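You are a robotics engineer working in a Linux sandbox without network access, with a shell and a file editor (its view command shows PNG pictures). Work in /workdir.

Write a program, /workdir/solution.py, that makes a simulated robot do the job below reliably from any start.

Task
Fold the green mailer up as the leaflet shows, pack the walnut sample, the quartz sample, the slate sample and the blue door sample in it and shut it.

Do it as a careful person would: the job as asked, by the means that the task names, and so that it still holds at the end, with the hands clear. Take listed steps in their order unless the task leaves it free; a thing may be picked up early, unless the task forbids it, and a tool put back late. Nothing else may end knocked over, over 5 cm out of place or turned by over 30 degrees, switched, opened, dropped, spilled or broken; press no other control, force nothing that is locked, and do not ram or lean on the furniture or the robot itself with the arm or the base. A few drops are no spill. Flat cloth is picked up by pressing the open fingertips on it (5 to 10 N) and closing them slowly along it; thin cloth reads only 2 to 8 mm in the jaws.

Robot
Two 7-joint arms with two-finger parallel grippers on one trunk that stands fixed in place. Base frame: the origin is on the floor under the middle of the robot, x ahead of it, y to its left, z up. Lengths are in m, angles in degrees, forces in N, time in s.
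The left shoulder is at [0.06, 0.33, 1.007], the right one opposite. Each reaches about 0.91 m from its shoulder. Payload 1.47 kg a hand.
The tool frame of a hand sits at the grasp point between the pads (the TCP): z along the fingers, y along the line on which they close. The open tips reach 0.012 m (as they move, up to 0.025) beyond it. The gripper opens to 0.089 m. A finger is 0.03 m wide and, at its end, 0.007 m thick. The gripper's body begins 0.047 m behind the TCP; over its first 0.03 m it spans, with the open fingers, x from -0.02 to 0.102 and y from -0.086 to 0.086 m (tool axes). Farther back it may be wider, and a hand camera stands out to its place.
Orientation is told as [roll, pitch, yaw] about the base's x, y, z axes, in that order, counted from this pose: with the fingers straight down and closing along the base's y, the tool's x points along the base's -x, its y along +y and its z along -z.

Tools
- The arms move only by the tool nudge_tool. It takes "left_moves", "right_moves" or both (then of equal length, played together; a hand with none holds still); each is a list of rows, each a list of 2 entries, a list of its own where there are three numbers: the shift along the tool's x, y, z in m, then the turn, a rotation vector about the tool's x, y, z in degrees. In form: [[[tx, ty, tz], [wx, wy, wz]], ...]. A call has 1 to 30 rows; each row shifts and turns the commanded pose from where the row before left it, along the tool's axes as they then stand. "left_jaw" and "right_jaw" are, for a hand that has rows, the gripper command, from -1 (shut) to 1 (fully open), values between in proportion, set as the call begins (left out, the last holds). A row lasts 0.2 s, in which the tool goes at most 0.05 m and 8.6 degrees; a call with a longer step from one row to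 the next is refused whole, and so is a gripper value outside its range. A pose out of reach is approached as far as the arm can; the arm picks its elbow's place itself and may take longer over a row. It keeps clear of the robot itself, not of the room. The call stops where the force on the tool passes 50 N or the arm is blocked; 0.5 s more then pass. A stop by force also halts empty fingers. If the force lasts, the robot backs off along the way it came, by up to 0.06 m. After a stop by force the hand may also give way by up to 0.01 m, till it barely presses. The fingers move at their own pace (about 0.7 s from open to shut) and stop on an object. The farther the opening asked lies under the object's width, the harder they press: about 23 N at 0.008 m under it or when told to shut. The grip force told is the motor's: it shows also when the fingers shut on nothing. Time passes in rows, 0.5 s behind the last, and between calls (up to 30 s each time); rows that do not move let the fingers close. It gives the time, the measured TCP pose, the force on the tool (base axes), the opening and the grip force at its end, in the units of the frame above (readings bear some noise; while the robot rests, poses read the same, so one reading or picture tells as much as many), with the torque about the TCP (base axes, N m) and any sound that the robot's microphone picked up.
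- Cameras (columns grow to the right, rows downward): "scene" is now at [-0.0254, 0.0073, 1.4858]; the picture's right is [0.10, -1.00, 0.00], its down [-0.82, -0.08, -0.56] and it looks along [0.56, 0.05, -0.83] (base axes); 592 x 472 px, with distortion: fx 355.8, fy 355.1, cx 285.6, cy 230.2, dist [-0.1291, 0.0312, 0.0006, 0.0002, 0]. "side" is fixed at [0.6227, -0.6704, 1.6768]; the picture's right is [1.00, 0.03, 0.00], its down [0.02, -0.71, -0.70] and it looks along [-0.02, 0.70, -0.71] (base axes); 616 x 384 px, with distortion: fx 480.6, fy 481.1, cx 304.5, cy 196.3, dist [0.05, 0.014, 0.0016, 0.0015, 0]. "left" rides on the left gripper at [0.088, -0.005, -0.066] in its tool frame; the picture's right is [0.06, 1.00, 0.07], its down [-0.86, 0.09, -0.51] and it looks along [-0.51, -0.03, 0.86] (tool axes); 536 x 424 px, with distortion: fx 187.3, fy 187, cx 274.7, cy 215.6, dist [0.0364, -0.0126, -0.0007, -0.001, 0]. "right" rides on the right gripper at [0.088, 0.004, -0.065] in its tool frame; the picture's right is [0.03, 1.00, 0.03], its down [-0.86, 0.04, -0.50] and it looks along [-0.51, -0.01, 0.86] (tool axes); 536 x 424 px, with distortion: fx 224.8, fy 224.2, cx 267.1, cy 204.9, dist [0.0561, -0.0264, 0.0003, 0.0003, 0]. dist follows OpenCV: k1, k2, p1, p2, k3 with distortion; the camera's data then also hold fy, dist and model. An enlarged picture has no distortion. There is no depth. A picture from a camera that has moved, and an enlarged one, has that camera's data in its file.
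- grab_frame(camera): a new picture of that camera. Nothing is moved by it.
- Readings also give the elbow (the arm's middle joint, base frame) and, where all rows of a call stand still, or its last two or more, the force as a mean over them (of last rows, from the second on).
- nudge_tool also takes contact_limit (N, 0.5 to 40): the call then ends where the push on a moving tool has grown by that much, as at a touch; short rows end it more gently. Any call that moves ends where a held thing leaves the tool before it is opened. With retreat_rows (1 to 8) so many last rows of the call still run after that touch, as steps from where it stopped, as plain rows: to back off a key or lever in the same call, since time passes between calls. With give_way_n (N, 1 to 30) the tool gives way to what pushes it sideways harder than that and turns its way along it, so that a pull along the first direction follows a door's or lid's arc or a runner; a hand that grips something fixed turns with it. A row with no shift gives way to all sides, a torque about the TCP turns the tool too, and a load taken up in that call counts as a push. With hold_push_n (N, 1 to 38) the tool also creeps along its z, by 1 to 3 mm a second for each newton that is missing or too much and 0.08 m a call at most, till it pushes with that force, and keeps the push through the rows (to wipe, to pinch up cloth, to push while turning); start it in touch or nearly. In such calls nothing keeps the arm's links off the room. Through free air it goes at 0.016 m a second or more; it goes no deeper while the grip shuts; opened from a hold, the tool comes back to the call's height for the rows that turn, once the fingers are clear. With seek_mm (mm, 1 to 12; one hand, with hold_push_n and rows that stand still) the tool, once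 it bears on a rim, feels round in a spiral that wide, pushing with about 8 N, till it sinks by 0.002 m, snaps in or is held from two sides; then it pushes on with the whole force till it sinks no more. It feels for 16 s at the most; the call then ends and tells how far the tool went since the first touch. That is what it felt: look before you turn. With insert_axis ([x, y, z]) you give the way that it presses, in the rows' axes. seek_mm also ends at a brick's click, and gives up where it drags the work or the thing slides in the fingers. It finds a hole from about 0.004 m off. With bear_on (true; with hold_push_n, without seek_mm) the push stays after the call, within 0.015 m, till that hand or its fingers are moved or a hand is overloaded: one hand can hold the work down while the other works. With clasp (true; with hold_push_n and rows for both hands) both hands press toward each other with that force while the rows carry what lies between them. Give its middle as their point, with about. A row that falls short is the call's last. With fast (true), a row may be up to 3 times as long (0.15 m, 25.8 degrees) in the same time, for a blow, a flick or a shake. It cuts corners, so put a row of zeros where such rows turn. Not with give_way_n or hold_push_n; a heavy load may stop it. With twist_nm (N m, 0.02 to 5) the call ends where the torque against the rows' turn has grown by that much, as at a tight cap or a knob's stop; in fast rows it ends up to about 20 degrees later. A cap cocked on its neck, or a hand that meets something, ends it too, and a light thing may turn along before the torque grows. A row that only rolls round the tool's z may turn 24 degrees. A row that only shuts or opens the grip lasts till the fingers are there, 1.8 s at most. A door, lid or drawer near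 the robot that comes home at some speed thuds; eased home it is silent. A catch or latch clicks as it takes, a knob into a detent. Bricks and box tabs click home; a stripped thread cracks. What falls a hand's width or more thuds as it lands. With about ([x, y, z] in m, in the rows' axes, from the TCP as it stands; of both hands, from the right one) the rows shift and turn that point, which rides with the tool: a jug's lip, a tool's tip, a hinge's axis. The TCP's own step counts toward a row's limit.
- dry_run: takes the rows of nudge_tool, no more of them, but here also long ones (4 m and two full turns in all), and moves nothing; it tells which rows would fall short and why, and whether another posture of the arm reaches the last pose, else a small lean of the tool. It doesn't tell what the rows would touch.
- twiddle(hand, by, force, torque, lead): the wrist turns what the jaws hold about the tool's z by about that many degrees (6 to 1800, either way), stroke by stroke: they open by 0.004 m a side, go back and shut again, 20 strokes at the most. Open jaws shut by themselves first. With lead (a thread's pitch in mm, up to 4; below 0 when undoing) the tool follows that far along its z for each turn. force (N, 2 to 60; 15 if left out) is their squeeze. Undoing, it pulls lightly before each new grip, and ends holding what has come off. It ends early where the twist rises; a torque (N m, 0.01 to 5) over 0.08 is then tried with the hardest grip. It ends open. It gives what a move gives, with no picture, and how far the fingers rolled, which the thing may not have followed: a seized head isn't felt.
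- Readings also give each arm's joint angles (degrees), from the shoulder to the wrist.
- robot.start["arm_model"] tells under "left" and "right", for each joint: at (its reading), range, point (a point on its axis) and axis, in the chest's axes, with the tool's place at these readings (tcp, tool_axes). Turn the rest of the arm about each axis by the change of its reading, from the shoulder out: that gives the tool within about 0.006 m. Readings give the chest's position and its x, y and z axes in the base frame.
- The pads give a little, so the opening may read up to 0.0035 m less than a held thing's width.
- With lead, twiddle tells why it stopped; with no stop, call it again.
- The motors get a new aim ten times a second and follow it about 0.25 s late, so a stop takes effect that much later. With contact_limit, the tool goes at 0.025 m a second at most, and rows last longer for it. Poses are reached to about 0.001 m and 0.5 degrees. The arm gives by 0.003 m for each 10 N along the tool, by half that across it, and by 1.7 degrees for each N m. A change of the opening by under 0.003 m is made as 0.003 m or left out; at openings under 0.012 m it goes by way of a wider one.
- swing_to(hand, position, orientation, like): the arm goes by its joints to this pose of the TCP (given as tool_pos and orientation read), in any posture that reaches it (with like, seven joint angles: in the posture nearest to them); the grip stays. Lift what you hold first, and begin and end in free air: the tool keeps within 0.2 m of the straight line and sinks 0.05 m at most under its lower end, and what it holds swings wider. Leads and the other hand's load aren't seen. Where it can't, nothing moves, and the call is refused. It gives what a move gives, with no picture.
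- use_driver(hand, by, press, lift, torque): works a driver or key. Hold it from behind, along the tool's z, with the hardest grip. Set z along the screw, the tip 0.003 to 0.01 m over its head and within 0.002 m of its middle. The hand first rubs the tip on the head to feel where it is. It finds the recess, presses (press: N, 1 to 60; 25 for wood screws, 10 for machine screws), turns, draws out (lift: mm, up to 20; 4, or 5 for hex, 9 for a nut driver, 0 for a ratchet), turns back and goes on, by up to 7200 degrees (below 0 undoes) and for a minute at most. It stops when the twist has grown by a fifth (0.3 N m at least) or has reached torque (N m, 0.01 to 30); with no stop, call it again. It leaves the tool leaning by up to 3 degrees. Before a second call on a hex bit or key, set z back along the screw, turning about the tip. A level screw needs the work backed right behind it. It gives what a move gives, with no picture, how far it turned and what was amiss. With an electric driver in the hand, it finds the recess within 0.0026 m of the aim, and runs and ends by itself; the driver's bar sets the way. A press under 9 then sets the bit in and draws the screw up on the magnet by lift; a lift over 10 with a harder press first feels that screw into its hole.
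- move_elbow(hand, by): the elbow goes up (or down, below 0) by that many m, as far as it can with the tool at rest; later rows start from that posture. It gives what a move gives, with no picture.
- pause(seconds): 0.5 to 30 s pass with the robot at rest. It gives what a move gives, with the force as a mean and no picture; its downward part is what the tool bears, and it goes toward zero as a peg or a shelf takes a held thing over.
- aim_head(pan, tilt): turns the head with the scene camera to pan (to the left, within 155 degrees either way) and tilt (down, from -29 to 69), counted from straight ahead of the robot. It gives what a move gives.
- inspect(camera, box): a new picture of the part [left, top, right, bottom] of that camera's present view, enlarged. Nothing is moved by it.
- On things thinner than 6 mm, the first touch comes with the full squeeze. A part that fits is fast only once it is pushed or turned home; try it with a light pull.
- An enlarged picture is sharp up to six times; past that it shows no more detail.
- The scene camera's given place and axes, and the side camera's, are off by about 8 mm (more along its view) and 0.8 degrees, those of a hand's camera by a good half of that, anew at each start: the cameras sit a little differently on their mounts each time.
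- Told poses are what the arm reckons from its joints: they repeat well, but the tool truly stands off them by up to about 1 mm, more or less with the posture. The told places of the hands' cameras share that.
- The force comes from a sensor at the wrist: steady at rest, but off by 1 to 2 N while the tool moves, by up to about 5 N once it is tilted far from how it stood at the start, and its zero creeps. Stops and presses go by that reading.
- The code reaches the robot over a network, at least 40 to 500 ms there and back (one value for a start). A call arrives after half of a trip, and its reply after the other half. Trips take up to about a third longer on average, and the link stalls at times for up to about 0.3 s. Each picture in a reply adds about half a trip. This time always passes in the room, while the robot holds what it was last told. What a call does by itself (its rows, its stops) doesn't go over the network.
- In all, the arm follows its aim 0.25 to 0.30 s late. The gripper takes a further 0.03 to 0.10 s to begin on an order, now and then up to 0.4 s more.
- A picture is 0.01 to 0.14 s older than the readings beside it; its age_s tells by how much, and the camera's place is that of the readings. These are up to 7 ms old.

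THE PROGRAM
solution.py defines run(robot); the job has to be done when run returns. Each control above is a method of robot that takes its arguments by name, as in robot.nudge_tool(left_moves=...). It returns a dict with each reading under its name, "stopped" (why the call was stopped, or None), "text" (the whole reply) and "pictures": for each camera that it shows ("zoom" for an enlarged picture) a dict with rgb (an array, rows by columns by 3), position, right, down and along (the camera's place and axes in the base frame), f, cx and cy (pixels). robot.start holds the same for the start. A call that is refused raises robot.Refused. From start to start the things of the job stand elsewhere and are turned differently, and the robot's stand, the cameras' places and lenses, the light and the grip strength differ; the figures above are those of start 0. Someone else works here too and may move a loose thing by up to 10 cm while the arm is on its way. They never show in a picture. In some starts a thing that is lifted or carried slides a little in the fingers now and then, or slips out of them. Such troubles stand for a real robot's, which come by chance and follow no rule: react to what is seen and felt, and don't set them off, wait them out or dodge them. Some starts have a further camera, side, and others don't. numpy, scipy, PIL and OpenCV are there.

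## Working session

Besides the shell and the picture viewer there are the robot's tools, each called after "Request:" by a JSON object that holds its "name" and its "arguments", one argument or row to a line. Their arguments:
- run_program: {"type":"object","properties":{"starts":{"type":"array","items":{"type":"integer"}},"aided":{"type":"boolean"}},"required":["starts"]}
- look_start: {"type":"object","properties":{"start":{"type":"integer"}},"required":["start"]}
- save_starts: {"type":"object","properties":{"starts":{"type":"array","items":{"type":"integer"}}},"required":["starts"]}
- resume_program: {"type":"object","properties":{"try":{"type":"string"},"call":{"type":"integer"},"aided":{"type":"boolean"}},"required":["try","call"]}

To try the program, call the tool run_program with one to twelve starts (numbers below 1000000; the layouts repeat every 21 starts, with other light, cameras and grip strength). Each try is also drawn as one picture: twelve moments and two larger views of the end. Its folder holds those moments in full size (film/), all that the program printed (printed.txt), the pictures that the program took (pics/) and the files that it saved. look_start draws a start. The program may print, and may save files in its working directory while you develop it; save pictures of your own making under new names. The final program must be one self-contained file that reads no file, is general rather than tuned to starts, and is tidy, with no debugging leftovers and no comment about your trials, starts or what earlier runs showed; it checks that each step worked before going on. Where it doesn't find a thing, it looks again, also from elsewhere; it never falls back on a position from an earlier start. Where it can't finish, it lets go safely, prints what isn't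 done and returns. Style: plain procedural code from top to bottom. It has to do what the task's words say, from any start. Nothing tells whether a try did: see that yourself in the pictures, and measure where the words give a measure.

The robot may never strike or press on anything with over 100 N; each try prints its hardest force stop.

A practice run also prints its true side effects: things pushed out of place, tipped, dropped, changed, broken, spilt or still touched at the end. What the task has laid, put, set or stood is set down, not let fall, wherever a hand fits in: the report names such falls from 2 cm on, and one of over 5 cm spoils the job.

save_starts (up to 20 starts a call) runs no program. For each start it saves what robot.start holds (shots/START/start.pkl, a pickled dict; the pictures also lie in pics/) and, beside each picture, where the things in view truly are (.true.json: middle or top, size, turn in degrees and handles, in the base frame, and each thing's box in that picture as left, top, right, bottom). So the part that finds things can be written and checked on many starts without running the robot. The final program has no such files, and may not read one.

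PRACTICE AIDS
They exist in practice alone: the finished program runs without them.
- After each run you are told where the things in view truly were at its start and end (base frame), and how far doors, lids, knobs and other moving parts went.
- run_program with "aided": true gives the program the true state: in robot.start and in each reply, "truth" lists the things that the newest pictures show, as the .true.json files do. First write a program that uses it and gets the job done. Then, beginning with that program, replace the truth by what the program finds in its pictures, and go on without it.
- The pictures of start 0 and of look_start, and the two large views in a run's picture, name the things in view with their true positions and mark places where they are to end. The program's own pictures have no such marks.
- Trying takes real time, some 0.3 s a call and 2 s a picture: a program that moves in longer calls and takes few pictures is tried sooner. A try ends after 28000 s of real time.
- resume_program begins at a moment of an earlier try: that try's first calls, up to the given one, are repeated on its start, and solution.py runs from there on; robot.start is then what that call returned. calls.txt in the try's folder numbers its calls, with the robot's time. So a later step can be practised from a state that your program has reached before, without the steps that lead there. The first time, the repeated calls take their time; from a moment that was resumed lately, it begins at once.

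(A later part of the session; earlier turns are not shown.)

Request:
{"name": "run_program", "arguments": {
  "starts": [615,510,518,521,559,601,525,522,617,543],
  "aided": true
}}

```text
start 615: the program ran to its end; ended at 257 s after 106 calls; force stops 0; side effects: none; picture: runs/103_start615/film.png
truly, at the start (base frame, m): green mailer middle [0.619, 0.135, 0.735], turned 63.0 degrees; walnut sample middle [0.56, -0.146, 0.741], turned -46.0 degrees; green mailer inside top [0.616, 0.136, 0.736], turned 63.0 degrees; quartz sample middle [0.676, 0.412, 0.741], turned -103.0 degrees; slate sample middle [0.717, -0.145, 0.741], turned 170.0 degrees; blue door sample middle [0.531, 0.485, 0.741], turned 95.0 degrees; green mailer left inner wall middle [0.532, -0.036, 0.735], turned to -0.0 degrees (shut 90.0, open 0.0); green mailer left wall top middle [0.547, -0.008, 0.735], turned to -0.0 degrees (shut 90.0, open 0.0); green mailer left back ear middle [0.495, 0.066, 0.735], turned to 0.0 degrees (shut 90.0, open 0.0); green mailer left outer wall middle [0.561, 0.021, 0.735], turned to -0.0 degrees (shut 90.0, open 0.0); green mailer left lid wing middle [0.428, 0.111, 0.735], turned to 0.0 degrees (shut 90.0, open 0.0); green mailer left front ear middle [0.636, -0.006, 0.735], turned to -0.0 degrees (shut 90.0, open 0.0); green mailer tuck flap middle [0.41, 0.241, 0.735], turned to -0.0 degrees (shut 90.0, open 0.0); green mailer lid middle [0.477, 0.207, 0.735], turned to -0.0 degrees (shut 90.0, open 0.0); green mailer right lid wing middle [0.526, 0.303, 0.735], turned to 0.0 degrees (shut 90.0, open 0.0); green mailer back wall middle [0.547, 0.171, 0.735], turned to -0.0 degrees (shut 90.0, open 0.0)
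truly, at the end (base frame, m): green mailer middle [0.472, 0.025, 0.735], turned -88.0 degrees; walnut sample middle [0.685, -0.281, 0.741], turned -45.0 degrees; green mailer inside top [0.476, 0.025, 0.736], turned -88.0 degrees; quartz sample middle [0.676, 0.412, 0.741], turned -103.0 degrees; slate sample middle [0.69, -0.402, 0.741], turned 168.0 degrees; blue door sample middle [0.531, 0.485, 0.741], turned 95.0 degrees; green mailer left inner wall middle [0.466, 0.216, 0.735], turned to 0.0 degrees (shut 90.0, open 0.0)
truly, parts that move: green mailer left inner wall turns from 90 (shut) to 0 (open) degrees: -0 at the start, -0 to -0 on the way, 0 at the end; green mailer left wall top turns from 90 (shut) to 0 (open) degrees: -0 at the start, -0 to -0 on the way, 0 at the end; green mailer left back ear turns from 90 (shut) to 0 (open) degrees: 0 at the start, 0 to 0 on the way, 0 at the end; green mailer left outer wall turns from 90 (shut) to 0 (open) degrees: -0 at the start, -0 to -0 on the way, 0 at the end; green mailer left lid wing turns from 90 (shut) to 0 (open) degrees: 0 at the start, 0 to 0 on the way, 0 at the end; green mailer left front ear turns from 90 (shut) to 0 (open) degrees: -0 at the start, -0 to -0 on the way, 0 at the end; green mailer tuck flap turns from 90 (shut) to 0 (open) degrees: -0 at the start, -0 to -0 on the way, 0 at the end; green mailer lid turns from 90 (shut) to 0 (open) degrees: -0 at the start, -0 to -0 on the way, 0 at the end

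start 510: the program ran to its end; ended at 282 s after 106 calls; force stops 0; side effects: none; picture: runs/103_start510/film.png
truly, at the start (base frame, m): green mailer middle [0.619, 0.135, 0.747], turned 63.0 degrees; walnut sample middle [0.56, -0.145, 0.753], turned -46.0 degrees; green mailer inside top [0.616, 0.137, 0.748], turned 63.0 degrees; quartz sample middle [0.676, 0.413, 0.753], turned -103.0 degrees; slate sample middle [0.717, -0.145, 0.753], turned 170.0 degrees; blue door sample middle [0.531, 0.485, 0.753], turned 95.0 degrees; green mailer left inner wall middle [0.532, -0.036, 0.747], turned to -0.0 degrees (shut 90.0, open 0.0); green mailer left back ear middle [0.495, 0.066, 0.747], turned to 0.0 degrees (shut 90.0, open 0.0); green mailer left lid wing middle [0.428, 0.111, 0.747], turned to 0.0 degrees (shut 90.0, open 0.0); green mailer left wall top middle [0.547, -0.008, 0.747], turned to -0.0 degrees (shut 90.0, open 0.0); green mailer left outer wall middle [0.561, 0.021, 0.747], turned to -0.0 degrees (shut 90.0, open 0.0); green mailer left front ear middle [0.636, -0.006, 0.747], turned to -0.0 degrees (shut 90.0, open 0.0); green mailer lid middle [0.477, 0.207, 0.747], turned to -0.0 degrees (shut 90.0, open 0.0); green mailer back wall middle [0.547, 0.171, 0.747], turned to -0.0 degrees (shut 90.0, open 0.0); green mailer tuck flap middle [0.41, 0.241, 0.747], turned to -0.0 degrees (shut 90.0, open 0.0)
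truly, at the end (base frame, m): green mailer middle [0.472, 0.021, 0.747], turned -87.0 degrees; walnut sample middle [0.677, -0.284, 0.753], turned -45.0 degrees; green mailer inside top [0.476, 0.021, 0.748], turned -87.0 degrees; quartz sample middle [0.676, 0.413, 0.753], turned -103.0 degrees; slate sample middle [0.739, -0.386, 0.753], turned 171.0 degrees; blue door sample middle [0.531, 0.485, 0.753], turned 95.0 degrees; green mailer left inner wall middle [0.464, 0.212, 0.747], turned to 0.0 degrees (shut 90.0, open 0.0); green mailer left wall top middle [0.465, 0.181, 0.747], turned to 0.0 degrees (shut 90.0, open 0.0)
truly, parts that move: green mailer left inner wall turns from 90 (shut) to 0 (open) degrees: -0 at the start, -0 to -0 on the way, 0 at the end; green mailer left back ear turns from 90 (shut) to 0 (open) degrees: 0 at the start, 0 to 0 on the way, 0 at the end; green mailer left lid wing turns from 90 (shut) to 0 (open) degrees: 0 at the start, 0 to 0 on the way, 0 at the end; green mailer left wall top turns from 90 (shut) to 0 (open) degrees: -0 at the start, -0 to -0 on the way, 0 at the end; green mailer left outer wall turns from 90 (shut) to 0 (open) degrees: -0 at the start, -0 to -0 on the way, -0 at the end; green mailer left front ear turns from 90 (shut) to 0 (open) degrees: -0 at the start, -0 to -0 on the way, 0 at the end; green mailer lid turns from 90 (shut) to 0 (open) degrees: -0 at the start, -0 to -0 on the way, 0 at the end; green mailer back wall turns from 90 (shut) to 0 (open) degrees: -0 at the start, -0 to -0 on the way, -0 at the end

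start 518: the program ran to its end; ended at 266 s after 114 calls; force stops 0; side effects: none; picture: runs/103_start518/film.png
truly, at the start (base frame, m): green mailer middle [0.557, 0.035, 0.735], turned 103.0 degrees; walnut sample middle [0.501, 0.373, 0.742], turned -151.0 degrees; green mailer inside top [0.553, 0.034, 0.737], turned 103.0 degrees; quartz sample middle [0.739, -0.103, 0.742], turned -17.0 degrees; slate sample middle [0.601, -0.218, 0.742], turned 23.0 degrees; blue door sample middle [0.611, 0.482, 0.742], turned 59.0 degrees; green mailer right inner wall middle [0.514, 0.222, 0.735], turned to -0.0 degrees (shut 90.0, open 0.0); green mailer right wall top middle [0.521, 0.191, 0.735], turned to -0.0 degrees (shut 90.0, open 0.0); green mailer right outer wall middle [0.528, 0.159, 0.735], turned to -0.0 degrees (shut 90.0, open 0.0); green mailer right back ear middle [0.453, 0.132, 0.735], turned to 0.0 degrees (shut 90.0, open 0.0); green mailer left lid wing middle [0.425, -0.106, 0.735], turned to 0.0 degrees (shut 90.0, open 0.0); green mailer left back ear middle [0.506, -0.097, 0.735], turned to 0.0 degrees (shut 90.0, open 0.0); green mailer right front ear middle [0.607, 0.167, 0.735], turned to -0.0 degrees (shut 90.0, open 0.0); green mailer lid middle [0.401, 0.0, 0.735], turned to -0.0 degrees (shut 90.0, open 0.0); green mailer right lid wing middle [0.377, 0.105, 0.735], turned to 0.0 degrees (shut 90.0, open 0.0); green mailer back wall middle [0.478, 0.017, 0.735], turned to -0.0 degrees (shut 90.0, open 0.0)
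truly, at the end (base frame, m): green mailer middle [0.437, 0.024, 0.735], turned -82.0 degrees; walnut sample middle [0.631, 0.356, 0.742], turned -150.0 degrees; green mailer inside top [0.441, 0.025, 0.737], turned -82.0 degrees; quartz sample middle [0.738, -0.221, 0.742], turned -18.0 degrees; slate sample middle [0.637, -0.279, 0.742], turned 24.0 degrees; blue door sample middle [0.611, 0.482, 0.742], turned 59.0 degrees; green mailer left inner wall middle [0.41, 0.214, 0.735], turned to 0.0 degrees (shut 90.0, open 0.0); green mailer left wall top middle [0.415, 0.182, 0.735], turned to 0.0 degrees (shut 90.0, open 0.0)
truly, parts that move: green mailer right inner wall turns from 90 (shut) to 0 (open) degrees: -0 at the start, -0 to -0 on the way, 0 at the end; green mailer right wall top turns from 90 (shut) to 0 (open) degrees: -0 at the start, -0 to -0 on the way, 0 at the end; green mailer right outer wall turns from 90 (shut) to 0 (open) degrees: -0 at the start, -0 to -0 on the way, -0 at the end; green mailer right back ear turns from 90 (shut) to 0 (open) degrees: 0 at the start, 0 to 0 on the way, 0 at the end; green mailer left lid wing turns from 90 (shut) to 0 (open) degrees: 0 at the start, 0 to 0 on the way, 0 at the end; green mailer left back ear turns from 90 (shut) to 0 (open) degrees: 0 at the start, 0 to 0 on the way, 0 at the end; green mailer right front ear turns from 90 (shut) to 0 (open) degrees: -0 at the start, -0 to -0 on the way, 0 at the end; green mailer lid turns from 90 (shut) to 0 (open) degrees: -0 at the start, -0 to -0 on the way, -0 at the end

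start 521: the program ran to its end; ended at 366 s after 140 calls; force stops 0; side effects: none; picture: runs/103_start521/film.png
truly, at the start (base frame, m): green mailer middle [0.604, 0.049, 0.738], turned 84.0 degrees; walnut sample middle [0.578, 0.403, 0.744], turned -56.0 degrees; green mailer inside top [0.6, 0.05, 0.739], turned 84.0 degrees; quartz sample middle [0.544, -0.271, 0.744], turned -67.0 degrees; slate sample middle [0.493, 0.362, 0.744], turned 98.0 degrees; blue door sample middle [0.745, -0.175, 0.744], turned 25.0 degrees; green mailer right lid wing middle [0.456, 0.173, 0.738], turned to 0.0 degrees (shut 90.0, open 0.0); green mailer right back ear middle [0.537, 0.174, 0.738], turned to 0.0 degrees (shut 90.0, open 0.0); green mailer tuck flap middle [0.37, 0.073, 0.738], turned to -0.0 degrees (shut 90.0, open 0.0); green mailer lid middle [0.445, 0.065, 0.738], turned to -0.0 degrees (shut 90.0, open 0.0); green mailer left lid wing middle [0.434, -0.042, 0.738], turned to 0.0 degrees (shut 90.0, open 0.0); green mailer back wall middle [0.523, 0.057, 0.738], turned to -0.0 degrees (shut 90.0, open 0.0); green mailer left back ear middle [0.513, -0.06, 0.738], turned to 0.0 degrees (shut 90.0, open 0.0); green mailer right outer wall middle [0.616, 0.176, 0.738], turned to -0.0 degrees (shut 90.0, open 0.0); green mailer right wall top middle [0.62, 0.208, 0.738], turned to -0.0 degrees (shut 90.0, open 0.0); green mailer right inner wall middle [0.623, 0.239, 0.738], turned to -0.0 degrees (shut 90.0, open 0.0)
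truly, at the end (base frame, m): green mailer middle [0.461, -0.006, 0.738], turned -79.0 degrees; walnut sample middle [0.652, 0.383, 0.744], turned -17.0 degrees; green mailer inside top [0.465, -0.005, 0.739], turned -79.0 degrees; quartz sample middle [0.648, -0.316, 0.744], turned -66.0 degrees; slate sample middle [0.446, 0.425, 0.744], turned 100.0 degrees; blue door sample middle [0.744, -0.255, 0.744], turned 24.0 degrees; green mailer left inner wall middle [0.426, 0.182, 0.738], turned to 0.0 degrees (shut 90.0, open 0.0)
truly, parts that move: green mailer right lid wing turns from 90 (shut) to 0 (open) degrees: 0 at the start, 0 to 0 on the way, 0 at the end; green mailer right back ear turns from 90 (shut) to 0 (open) degrees: 0 at the start, 0 to 0 on the way, 0 at the end; green mailer tuck flap turns from 90 (shut) to 0 (open) degrees: -0 at the start, -0 to -0 on the way, 0 at the end; green mailer lid turns from 90 (shut) to 0 (open) degrees: -0 at the start, -0 to -0 on the way, 0 at the end; green mailer left lid wing turns from 90 (shut) to 0 (open) degrees: 0 at the start, 0 to 0 on the way, 0 at the end; green mailer back wall turns from 90 (shut) to 0 (open) degrees: -0 at the start, -0 to -0 on the way, -0 at the end; green mailer left back ear turns from 90 (shut) to 0 (open) degrees: 0 at the start, 0 to 0 on the way, 0 at the end; green mailer right outer wall turns from 90 (shut) to 0 (open) degrees: -0 at the start, -0 to -0 on the way, -0 at the end

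start 559: the program ran to its end; ended at 236 s after 106 calls; force stops 0; side effects: none; picture: runs/103_start559/film.png
truly, at the start (base frame, m): green mailer middle [0.575, 0.228, 0.749], turned 98.0 degrees; walnut sample middle [0.755, -0.049, 0.755], turned 48.0 degrees; green mailer inside top [0.571, 0.228, 0.75], turned 98.0 degrees; quartz sample middle [0.578, 0.502, 0.755], turned 12.0 degrees; slate sample middle [0.45, 0.521, 0.755], turned -23.0 degrees; blue door sample middle [0.827, 0.033, 0.755], turned 110.0 degrees; green mailer right inner wall middle [0.547, 0.418, 0.749], turned to -0.0 degrees (shut 90.0, open 0.0); green mailer right back ear middle [0.48, 0.333, 0.749], turned to 0.0 degrees (shut 90.0, open 0.0); green mailer right wall top middle [0.552, 0.386, 0.749], turned to -0.0 degrees (shut 90.0, open 0.0); green mailer right lid wing middle [0.401, 0.313, 0.749], turned to 0.0 degrees (shut 90.0, open 0.0); green mailer right outer wall middle [0.557, 0.354, 0.749], turned to -0.0 degrees (shut 90.0, open 0.0); green mailer right front ear middle [0.636, 0.356, 0.749], turned to -0.0 degrees (shut 90.0, open 0.0); green mailer back wall middle [0.495, 0.217, 0.749], turned to -0.0 degrees (shut 90.0, open 0.0); green mailer lid middle [0.417, 0.206, 0.749], turned to -0.0 degrees (shut 90.0, open 0.0); green mailer tuck flap middle [0.342, 0.195, 0.749], turned to -0.0 degrees (shut 90.0, open 0.0)
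truly, at the end (base frame, m): green mailer middle [0.493, 0.012, 0.749], turned -76.0 degrees; walnut sample middle [0.729, -0.272, 0.755], turned 48.0 degrees; green mailer inside top [0.497, 0.013, 0.75], turned -76.0 degrees; quartz sample middle [0.578, 0.502, 0.755], turned 12.0 degrees; slate sample middle [0.45, 0.521, 0.755], turned -23.0 degrees; blue door sample middle [0.724, 0.377, 0.755], turned 151.0 degrees; green mailer left inner wall middle [0.446, 0.197, 0.749], turned to 0.0 degrees (shut 90.0, open 0.0)
truly, parts that move: green mailer right inner wall turns from 90 (shut) to 0 (open) degrees: -0 at the start, -0 to -0 on the way, 0 at the end; green mailer right back ear turns from 90 (shut) to 0 (open) degrees: 0 at the start, 0 to 0 on the way, 0 at the end; green mailer right wall top turns from 90 (shut) to 0 (open) degrees: -0 at the start, -0 to -0 on the way, 0 at the end; green mailer right lid wing turns from 90 (shut) to 0 (open) degrees: 0 at the start, 0 to 0 on the way, 0 at the end; green mailer right outer wall turns from 90 (shut) to 0 (open) degrees: -0 at the start, -0 to -0 on the way, 0 at the end; green mailer right front ear turns from 90 (shut) to 0 (open) degrees: -0 at the start, -0 to -0 on the way, 0 at the end; green mailer back wall turns from 90 (shut) to 0 (open) degrees: -0 at the start, -0 to -0 on the way, -0 at the end; green mailer lid turns from 90 (shut) to 0 (open) degrees: -0 at the start, -0 to -0 on the way, -0 at the end

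start 601: the program ran to its end; ended at 244 s after 106 calls; force stops 0; side effects: none; picture: runs/103_start601/film.png
truly, at the start (base frame, m): green mailer middle [0.575, 0.228, 0.734], turned 98.0 degrees; walnut sample middle [0.755, -0.049, 0.74], turned 48.0 degrees; green mailer inside top [0.571, 0.228, 0.735], turned 98.0 degrees; quartz sample middle [0.578, 0.502, 0.74], turned 12.0 degrees; slate sample middle [0.45, 0.521, 0.74], turned -23.0 degrees; blue door sample middle [0.827, 0.033, 0.74], turned 110.0 degrees; green mailer right inner wall middle [0.547, 0.418, 0.734], turned to -0.0 degrees (shut 90.0, open 0.0); green mailer right wall top middle [0.552, 0.386, 0.734], turned to -0.0 degrees (shut 90.0, open 0.0); green mailer right back ear middle [0.48, 0.333, 0.734], turned to 0.0 degrees (shut 90.0, open 0.0); green mailer right outer wall middle [0.557, 0.354, 0.734], turned to -0.0 degrees (shut 90.0, open 0.0); green mailer right lid wing middle [0.401, 0.313, 0.734], turned to 0.0 degrees (shut 90.0, open 0.0); green mailer right front ear middle [0.636, 0.356, 0.734], turned to -0.0 degrees (shut 90.0, open 0.0); green mailer back wall middle [0.495, 0.217, 0.734], turned to -0.0 degrees (shut 90.0, open 0.0); green mailer lid middle [0.417, 0.206, 0.734], turned to -0.0 degrees (shut 90.0, open 0.0); green mailer front wall middle [0.654, 0.24, 0.734], turned to 0.0 degrees (shut 90.0, open 0.0); green mailer tuck flap middle [0.342, 0.195, 0.734], turned to -0.0 degrees (shut 90.0, open 0.0)
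truly, at the end (base frame, m): green mailer middle [0.495, 0.008, 0.734], turned -75.0 degrees; walnut sample middle [0.732, -0.279, 0.74], turned 47.0 degrees; green mailer inside top [0.499, 0.009, 0.735], turned -75.0 degrees; quartz sample middle [0.578, 0.502, 0.74], turned 12.0 degrees; slate sample middle [0.45, 0.521, 0.74], turned -23.0 degrees; blue door sample middle [0.73, 0.357, 0.74], turned 150.0 degrees; green mailer left inner wall middle [0.447, 0.193, 0.734], turned to 0.0 degrees (shut 90.0, open 0.0)
truly, parts that move: green mailer right inner wall turns from 90 (shut) to 0 (open) degrees: -0 at the start, -0 to -0 on the way, 0 at the end; green mailer right wall top turns from 90 (shut) to 0 (open) degrees: -0 at the start, -0 to -0 on the way, 0 at the end; green mailer right back ear turns from 90 (shut) to 0 (open) degrees: 0 at the start, 0 to 0 on the way, 0 at the end; green mailer right outer wall turns from 90 (shut) to 0 (open) degrees: -0 at the start, -0 to -0 on the way, -0 at the end; green mailer right lid wing turns from 90 (shut) to 0 (open) degrees: 0 at the start, 0 to 0 on the way, 0 at the end; green mailer right front ear turns from 90 (shut) to 0 (open) degrees: -0 at the start, -0 to 0.1 on the way, 0.1 at the end; green mailer back wall turns from 90 (shut) to 0 (open) degrees: -0 at the start, -0.1 to -0 on the way, -0.1 at the end; green mailer lid turns from 90 (shut) to 0 (open) degrees: -0 at the start, -0 to -0 on the way, 0 at the end

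start 525: the program ran to its end; ended at 260 s after 127 calls; force stops 0; side effects: none; picture: runs/103_start525/film.png
truly, at the start (base frame, m): green mailer middle [0.51, 0.157, 0.741], turned -84.0 degrees; walnut sample middle [0.625, 0.413, 0.747], turned -129.0 degrees; green mailer inside top [0.514, 0.157, 0.742], turned -84.0 degrees; quartz sample middle [0.732, -0.159, 0.747], turned -62.0 degrees; slate sample middle [0.794, -0.055, 0.747], turned 124.0 degrees; blue door sample middle [0.599, 0.499, 0.747], turned 50.0 degrees; green mailer left front ear middle [0.42, 0.266, 0.741], turned to -0.0 degrees (shut 90.0, open 0.0); green mailer left outer wall middle [0.497, 0.284, 0.741], turned to -0.0 degrees (shut 90.0, open 0.0); green mailer front wall middle [0.43, 0.149, 0.741], turned to -0.0 degrees (shut 90.0, open 0.0); green mailer left wall top middle [0.494, 0.316, 0.741], turned to -0.0 degrees (shut 90.0, open 0.0); green mailer left inner wall middle [0.491, 0.347, 0.741], turned to 0.0 degrees (shut 90.0, open 0.0); green mailer left back ear middle [0.577, 0.281, 0.741], turned to 0.0 degrees (shut 90.0, open 0.0); green mailer back wall middle [0.59, 0.165, 0.741], turned to -0.0 degrees (shut 90.0, open 0.0); green mailer right front ear middle [0.443, 0.032, 0.741], turned to -0.0 degrees (shut 90.0, open 0.0); green mailer right outer wall middle [0.523, 0.03, 0.741], turned to -0.0 degrees (shut 90.0, open 0.0); green mailer left lid wing middle [0.658, 0.28, 0.741], turned to 0.0 degrees (shut 90.0, open 0.0)
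truly, at the end (base frame, m): green mailer middle [0.497, 0.027, 0.741], turned -81.0 degrees; walnut sample middle [0.667, 0.399, 0.747], turned -128.0 degrees; green mailer inside top [0.501, 0.028, 0.742], turned -81.0 degrees; quartz sample middle [0.738, -0.272, 0.747], turned -21.0 degrees; slate sample middle [0.74, 0.318, 0.747], turned 126.0 degrees; blue door sample middle [0.599, 0.499, 0.747], turned 50.0 degrees; green mailer left inner wall middle [0.466, 0.216, 0.741], turned to 0.4 degrees (shut 90.0, open 0.0)
truly, parts that move: green mailer left front ear turns from 90 (shut) to 0 (open) degrees: -0 at the start, -0.3 to 0.1 on the way, -0.3 at the end; green mailer left outer wall turns from 90 (shut) to 0 (open) degrees: -0 at the start, -0 to -0 on the way, 0 at the end; green mailer front wall turns from 90 (shut) to 0 (open) degrees: -0 at the start, -0.8 to -0 on the way, -0.8 at the end; green mailer left wall top turns from 90 (shut) to 0 (open) degrees: -0 at the start, -0 to 0.4 on the way, 0.4 at the end; green mailer left inner wall turns from 90 (shut) to 0 (open) degrees: 0 at the start, 0 to 0.4 on the way, 0.4 at the end; green mailer left back ear turns from 90 (shut) to 0 (open) degrees: 0 at the start, 0 to 0.7 on the way, 0.7 at the end; green mailer back wall turns from 90 (shut) to 0 (open) degrees: -0 at the start, -0 to 0.1 on the way, 0.1 at the end; green mailer right front ear turns from 90 (shut) to 0 (open) degrees: -0 at the start, -0 to 2.1 on the way, 0 at the end

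start 522: the program ran to its end; ended at 292 s after 137 calls; force stops 0; side effects: none; picture: runs/103_start522/film.png
truly, at the start (base frame, m): green mailer middle [0.494, 0.154, 0.741], turned 154.0 degrees; walnut sample middle [0.803, -0.185, 0.747], turned -122.0 degrees; green mailer inside top [0.492, 0.15, 0.742], turned 154.0 degrees; quartz sample middle [0.549, -0.275, 0.747], turned -91.0 degrees; slate sample middle [0.398, 0.38, 0.747], turned -65.0 degrees; blue door sample middle [0.59, 0.38, 0.747], turned 71.0 degrees; green mailer right front ear middle [0.422, 0.276, 0.741], turned to -0.0 degrees (shut 90.0, open 0.0); green mailer front wall middle [0.528, 0.226, 0.741], turned to 0.0 degrees (shut 90.0, open 0.0); green mailer tuck flap middle [0.393, -0.058, 0.741], turned to -0.0 degrees (shut 90.0, open 0.0); green mailer lid middle [0.425, 0.01, 0.741], turned to -0.0 degrees (shut 90.0, open 0.0); green mailer right outer wall middle [0.379, 0.209, 0.741], turned to -0.0 degrees (shut 90.0, open 0.0); green mailer right wall top middle [0.35, 0.223, 0.741], turned to -0.0 degrees (shut 90.0, open 0.0); green mailer right inner wall middle [0.321, 0.236, 0.741], turned to -0.0 degrees (shut 90.0, open 0.0); green mailer right lid wing middle [0.327, 0.056, 0.741], turned to 0.0 degrees (shut 90.0, open 0.0); green mailer left lid wing middle [0.523, -0.037, 0.741], turned to 0.0 degrees (shut 90.0, open 0.0); green mailer back wall middle [0.459, 0.081, 0.741], turned to -0.0 degrees (shut 90.0, open 0.0)
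truly, at the end (base frame, m): green mailer middle [0.441, -0.013, 0.741], turned -80.0 degrees; walnut sample middle [0.735, -0.258, 0.747], turned -122.0 degrees; green mailer inside top [0.444, -0.013, 0.743], turned -80.0 degrees; quartz sample middle [0.625, -0.316, 0.747], turned -90.0 degrees; slate sample middle [0.398, 0.38, 0.747], turned -65.0 degrees; blue door sample middle [0.617, 0.328, 0.747], turned 72.0 degrees; green mailer right inner wall middle [0.474, -0.202, 0.742], turned to 0.6 degrees (shut 90.0, open 0.0); green mailer left inner wall middle [0.407, 0.175, 0.742], turned to 0.3 degrees (shut 90.0, open 0.0)
truly, parts that move: green mailer right front ear turns from 90 (shut) to 0 (open) degrees: -0 at the start, -0 to 0.6 on the way, 0.4 at the end; green mailer front wall turns from 90 (shut) to 0 (open) degrees: 0 at the start, -0.4 to 0.1 on the way, -0.4 at the end; green mailer tuck flap turns from 90 (shut) to 0 (open) degrees: -0 at the start, -0 to -0 on the way, -0 at the end; green mailer lid turns from 90 (shut) to 0 (open) degrees: -0 at the start, -0 to 0.2 on the way, 0.2 at the end; green mailer right outer wall turns from 90 (shut) to 0 (open) degrees: -0 at the start, -0 to 0.6 on the way, 0.1 at the end; green mailer right wall top turns from 90 (shut) to 0 (open) degrees: -0 at the start, -0 to 0.6 on the way, 0.6 at the end; green mailer right inner wall turns from 90 (shut) to 0 (open) degrees: -0 at the start, -0 to 0.6 on the way, 0.6 at the end; green mailer right lid wing turns from 90 (shut) to 0 (open) degrees: 0 at the start, 0 to 0.1 on the way, 0.1 at the end

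start 617: the program ran to its end; ended at 297 s after 132 calls; force stops 0; side effects: none; picture: runs/103_start617/film.png
truly, at the start (base frame, m): green mailer middle [0.58, -0.156, 0.736], turned 89.0 degrees; walnut sample middle [0.553, -0.402, 0.742], turned 164.0 degrees; green mailer inside top [0.576, -0.156, 0.737], turned 89.0 degrees; quartz sample middle [0.779, 0.012, 0.742], turned 54.0 degrees; slate sample middle [0.623, 0.154, 0.742], turned -24.0 degrees; blue door sample middle [0.428, -0.337, 0.742], turned 89.0 degrees; green mailer left lid wing middle [0.418, -0.262, 0.736], turned to 0.0 degrees (shut 90.0, open 0.0); green mailer left back ear middle [0.499, -0.273, 0.736], turned to 0.0 degrees (shut 90.0, open 0.0); green mailer left outer wall middle [0.578, -0.284, 0.736], turned to -0.0 degrees (shut 90.0, open 0.0); green mailer left wall top middle [0.577, -0.316, 0.736], turned to -0.0 degrees (shut 90.0, open 0.0); green mailer lid middle [0.42, -0.154, 0.736], turned to -0.0 degrees (shut 90.0, open 0.0); green mailer back wall middle [0.499, -0.155, 0.736], turned to -0.0 degrees (shut 90.0, open 0.0); green mailer left inner wall middle [0.577, -0.348, 0.736], turned to -0.0 degrees (shut 90.0, open 0.0); green mailer tuck flap middle [0.345, -0.153, 0.736], turned to -0.0 degrees (shut 90.0, open 0.0); green mailer left front ear middle [0.657, -0.275, 0.736], turned to -0.0 degrees (shut 90.0, open 0.0); green mailer right lid wing middle [0.421, -0.046, 0.736], turned to 0.0 degrees (shut 90.0, open 0.0)
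truly, at the end (base frame, m): green mailer middle [0.459, -0.011, 0.736], turned -102.0 degrees; walnut sample middle [0.649, -0.427, 0.742], turned 165.0 degrees; green mailer inside top [0.463, -0.012, 0.737], turned -102.0 degrees; quartz sample middle [0.744, 0.363, 0.742], turned 54.0 degrees; slate sample middle [0.695, 0.266, 0.742], turned -24.0 degrees; blue door sample middle [0.428, -0.337, 0.742], turned 89.0 degrees; green mailer right inner wall middle [0.42, -0.198, 0.736], turned to 0.0 degrees (shut 90.0, open 0.0)
truly, parts that move: green mailer left lid wing turns from 90 (shut) to 0 (open) degrees: 0 at the start, 0 to 0 on the way, 0 at the end; green mailer left back ear turns from 90 (shut) to 0 (open) degrees: 0 at the start, 0 to 0 on the way, 0 at the end; green mailer left outer wall turns from 90 (shut) to 0 (open) degrees: -0 at the start, -0.1 to -0 on the way, -0.1 at the end; green mailer left wall top turns from 90 (shut) to 0 (open) degrees: -0 at the start, -0 to -0 on the way, 0 at the end; green mailer lid turns from 90 (shut) to 0 (open) degrees: -0 at the start, -0 to -0 on the way, 0 at the end; green mailer back wall turns from 90 (shut) to 0 (open) degrees: -0 at the start, -0 to -0 on the way, -0 at the end; green mailer left inner wall turns from 90 (shut) to 0 (open) degrees: -0 at the start, -0 to -0 on the way, 0 at the end; green mailer tuck flap turns from 90 (shut) to 0 (open) degrees: -0 at the start, -0 to -0 on the way, 0 at the end

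start 543: the program ran to its end; ended at 274 s after 123 calls; force stops 0; side effects: none; picture: runs/103_start543/film.png
truly, at the start (base frame, m): green mailer middle [0.494, 0.154, 0.733], turned 154.0 degrees; walnut sample middle [0.803, -0.185, 0.74], turned -122.0 degrees; green mailer inside top [0.492, 0.15, 0.735], turned 154.0 degrees; quartz sample middle [0.549, -0.275, 0.74], turned -91.0 degrees; slate sample middle [0.398, 0.38, 0.74], turned -65.0 degrees; blue door sample middle [0.59, 0.38, 0.74], turned 71.0 degrees; green mailer tuck flap middle [0.393, -0.058, 0.733], turned to -0.0 degrees (shut 90.0, open 0.0); green mailer left lid wing middle [0.523, -0.037, 0.733], turned to 0.0 degrees (shut 90.0, open 0.0); green mailer lid middle [0.425, 0.01, 0.733], turned to -0.0 degrees (shut 90.0, open 0.0); green mailer left back ear middle [0.566, 0.032, 0.733], turned to 0.0 degrees (shut 90.0, open 0.0); green mailer right front ear middle [0.422, 0.276, 0.733], turned to -0.0 degrees (shut 90.0, open 0.0); green mailer back wall middle [0.459, 0.081, 0.733], turned to -0.0 degrees (shut 90.0, open 0.0); green mailer right outer wall middle [0.379, 0.209, 0.733], turned to -0.0 degrees (shut 90.0, open 0.0); green mailer front wall middle [0.528, 0.226, 0.733], turned to 0.0 degrees (shut 90.0, open 0.0); green mailer right wall top middle [0.35, 0.223, 0.733], turned to -0.0 degrees (shut 90.0, open 0.0); green mailer right lid wing middle [0.327, 0.056, 0.733], turned to 0.0 degrees (shut 90.0, open 0.0)
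truly, at the end (base frame, m): green mailer middle [0.434, -0.016, 0.733], turned -79.0 degrees; walnut sample middle [0.728, -0.263, 0.74], turned -123.0 degrees; green mailer inside top [0.438, -0.016, 0.735], turned -79.0 degrees; quartz sample middle [0.615, -0.313, 0.74], turned -90.0 degrees; slate sample middle [0.398, 0.38, 0.74], turned -65.0 degrees; blue door sample middle [0.624, 0.365, 0.74], turned 72.0 degrees; green mailer right inner wall middle [0.471, -0.204, 0.733], turned to 0.1 degrees (shut 90.0, open 0.0); green mailer left inner wall middle [0.397, 0.171, 0.733], turned to 0.1 degrees (shut 90.0, open 0.0)
truly, parts that move: green mailer tuck flap turns from 90 (shut) to 0 (open) degrees: -0 at the start, -0.1 to -0 on the way, -0.1 at the end; green mailer left lid wing turns from 90 (shut) to 0 (open) degrees: 0 at the start, 0 to 0.7 on the way, 0.7 at the end; green mailer lid turns from 90 (shut) to 0 (open) degrees: -0 at the start, -0 to -0 on the way, 0 at the end; green mailer left back ear turns from 90 (shut) to 0 (open) degrees: 0 at the start, 0 to 0.5 on the way, 0.5 at the end; green mailer right front ear turns from 90 (shut) to 0 (open) degrees: -0 at the start, -0 to 0.5 on the way, 0.5 at the end; green mailer back wall turns from 90 (shut) to 0 (open) degrees: -0 at the start, -0 to -0 on the way, -0 at the end; green mailer right outer wall turns from 90 (shut) to 0 (open) degrees: -0 at the start, -0 to 0.1 on the way, 0.1 at the end; green mailer front wall turns from 90 (shut) to 0 (open) degrees: 0 at the start, 0 to 0.1 on the way, 0 at the end
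```

```bash
cd /workdir && for d in runs/103_*; do echo "## $d"; grep -E "^slide| stop |DONE|Error|Unfin|   \[" $d/log.txt | cut -c1-150; done
```

```text
## runs/103_start510
slide 62 ((150, 72), (-150, -72)) from 173,144,0 63 to 95,-2,0 63 corners ['214,293,0', '195,-39,0']
slide 71 ((150, 72), (-150, -72)) from 92,-7,0 65 to 170,48,0 15 corners ['128,144,0', '119,-189,0']
slide 80 ((-94, 221), (150, -72)) from 169,50,0 16 to 91,23,0 -88 corners ['32,208,0', '340,-17,0']
DONE 280.0
## runs/103_start518
slide 79 ((150, 72), (-150, -72)) from 139,9,0 103 to 195,-8,0 13 corners ['89,155,0', '259,-131,0']
slide 88 ((-94, 221), (150, -72)) from 194,-10,0 14 to 91,17,0 -82 corners ['81,165,0', '355,-100,0']
DONE 264.1
## runs/103_start521
slide 96 ((150, 72), (-150, -72)) from 170,25,0 84 to 170,-38,0 14 corners ['175,180,0', '233,-148,0']
slide 105 ((-94, 221), (150, -72)) from 170,-42,0 15 to 91,-13,0 -80 corners ['57,133,0', '330,-133,0']
slide 115 ((-150, 72), (150, -72)) from 83,-9,0 -80 to 91,-13,0 -80 corners ['118,142,0', '-22,-160,0']
DONE 363.0
## runs/103_start522
slide 93 ((150, -72), (-150, 72)) from 127,98,0 155 to 120,-51,0 155 corners ['74,275,0', '223,-23,0']
slide 102 ((150, -72), (-94, 221)) from 124,-50,0 156 to 195,-51,0 -164 corners ['67,125,0', '90,-256,0']
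slide 111 ((-150, -72), (150, 72)) from 194,-54,0 -167 to 91,-26,0 -78 corners ['343,54,0', '45,-92,0']
DONE 290.8
## runs/103_start525
slide 93 ((-150, -72), (150, 72)) from 119,144,0 -84 to 170,-11,0 -84 corners ['19,299,0', '149,-8,0']
slide 102 ((-150, 72), (150, -72)) from 170,-12,0 -83 to 91,14,0 -82 corners ['210,138,0', '60,-160,0']
DONE 259.1
## runs/103_start543
slide 79 ((150, -72), (-150, 72)) from 126,97,0 154 to 120,-49,0 154 corners ['75,274,0', '222,-25,0']
slide 88 ((150, -72), (-94, 221)) from 123,-51,0 156 to 195,1,0 -164 corners ['67,125,0', '86,-256,0']
slide 97 ((-150, -72), (150, 72)) from 190,-2,0 -168 to 91,-24,0 -78 corners ['341,103,0', '40,-37,0']
DONE 272.5
## runs/103_start559
slide 62 ((150, -72), (-150, 72)) from 150,192,0 98 to 120,-27,0 98 corners ['273,330,0', '98,47,0']
slide 71 ((150, 72), (-150, -72)) from 116,-32,0 96 to 170,-27,0 16 corners ['100,122,0', '202,-195,0']
slide 80 ((-94, 221), (150, -72)) from 169,-26,0 17 to 91,-2,0 -76 corners ['65,154,0', '325,-125,0']
DONE 234.4
## runs/103_start601
slide 62 ((150, -72), (-150, 72)) from 148,193,0 98 to 120,-28,0 98 corners ['269,332,0', '97,48,0']
slide 71 ((150, 72), (-150, -72)) from 117,-33,0 97 to 170,-28,0 17 corners ['98,121,0', '206,-194,0']
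slide 80 ((-94, 221), (150, -72)) from 170,-28,0 19 to 91,-3,0 -76 corners ['61,150,0', '328,-122,0']
DONE 242.5
## runs/103_start615
slide 62 ((150, 72), (-150, -72)) from 174,146,0 63 to 95,2,0 63 corners ['214,296,0', '196,-37,0']
slide 71 ((150, 72), (-150, -72)) from 91,-2,0 64 to 170,52,0 14 corners ['128,148,0', '117,-184,0']
slide 80 ((-94, 221), (150, -72)) from 170,55,0 15 to 91,27,0 -88 corners ['36,214,0', '341,-14,0']
DONE 255.1
## runs/103_start617
slide 79 ((150, 72), (-150, -72)) from 166,-126,0 89 to 120,-27,0 89 corners ['103,15,0', '298,-255,0']
slide 88 ((150, -72), (-150, 72)) from 116,-24,0 90 to 170,23,0 160 corners ['191,144,0', '110,-179,0']
slide 97 ((-150, -72), (94, 221)) from 169,27,0 159 to 91,-2,0 -101 corners ['335,107,0', '45,-141,0']
slide 107 ((-150, -72), (150, 72)) from 83,-4,0 -102 to 91,-2,0 -101 corners ['-21,148,0', '117,-155,0']
DONE 295.2
```

```bash
cd /workdir && ./fin && cp solution.py final_104.py && rm -rf dev_104 && cp -r dev dev_104
```

```text
undefined set() unused {'run'}
1638 lines; longest 160
```

Request:
{"name": "run_program", "arguments": {
  "starts": [623,624,625,626,627,628,629,630,631,636,638,643]
}}

```text
start 623: the simulator could not run this start; take another

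start 624: the simulator could not run this start; take another

start 625: the simulator could not run this start; take another

start 626: the simulator could not run this start; take another

start 627: the simulator could not run this start; take another

start 628: the simulator could not run this start; take another

start 629: the simulator could not run this start; take another

start 630: the simulator could not run this start; take another

start 631: the simulator could not run this start; take another

start 636: the simulator could not run this start; take another

start 638: the simulator could not run this start; take another

start 643: the simulator could not run this start; take another
```

```bash
cd /workdir; df -h /workdir /tmp; du -sh runs shots; ls -d runs/10[3-9]* | tr '\n' ' '; ls runs/104* 2>/dev/null | head; python3 -m py_compile solution.py && cmp solution.py final_104.py && echo ok; free -g
```

```text
Filesystem      Size  Used Avail Use% Mounted on
/dev/vda        252G   16G   66G  20% /
/dev/vda        252G   16G   66G  20% /
15G	runs
168M	shots
runs/103_start510 runs/103_start518 runs/103_start521 runs/103_start522 runs/103_start525 runs/103_start543 runs/103_start559 runs/103_start601 runs/103_start615 runs/103_start617 runs/104_start623 runs/104_start624 runs/104_start625 runs/104_start626 runs/104_start627 runs/104_start628 runs/104_start629 runs/104_start630 runs/104_start631 runs/104_start636 runs/104_start638 runs/104_start643 runs/104_start623:
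pics
printed.txt
solution.py

runs/104_start624:
pics
printed.txt
solution.py

ok
               total        used        free      shared  buff/cache   available
Mem:               3           0           3           0           0           3
Swap:              0           0           0
```

```bash
cd /workdir && for d in runs/104*; do echo $d $(ls $d/pics | wc -l) $(wc -c < $d/printed.txt); done; cat runs/104_start623/printed.txt | head
```

```text
runs/104_start623 30 0
runs/104_start624 28 0
runs/104_start625 28 0
runs/104_start626 34 0
runs/104_start627 34 0
runs/104_start628 30 0
runs/104_start629 30 0
runs/104_start630 36 0
runs/104_start631 28 0
runs/104_start636 30 0
runs/104_start638 34 0
runs/104_start643 28 0
```

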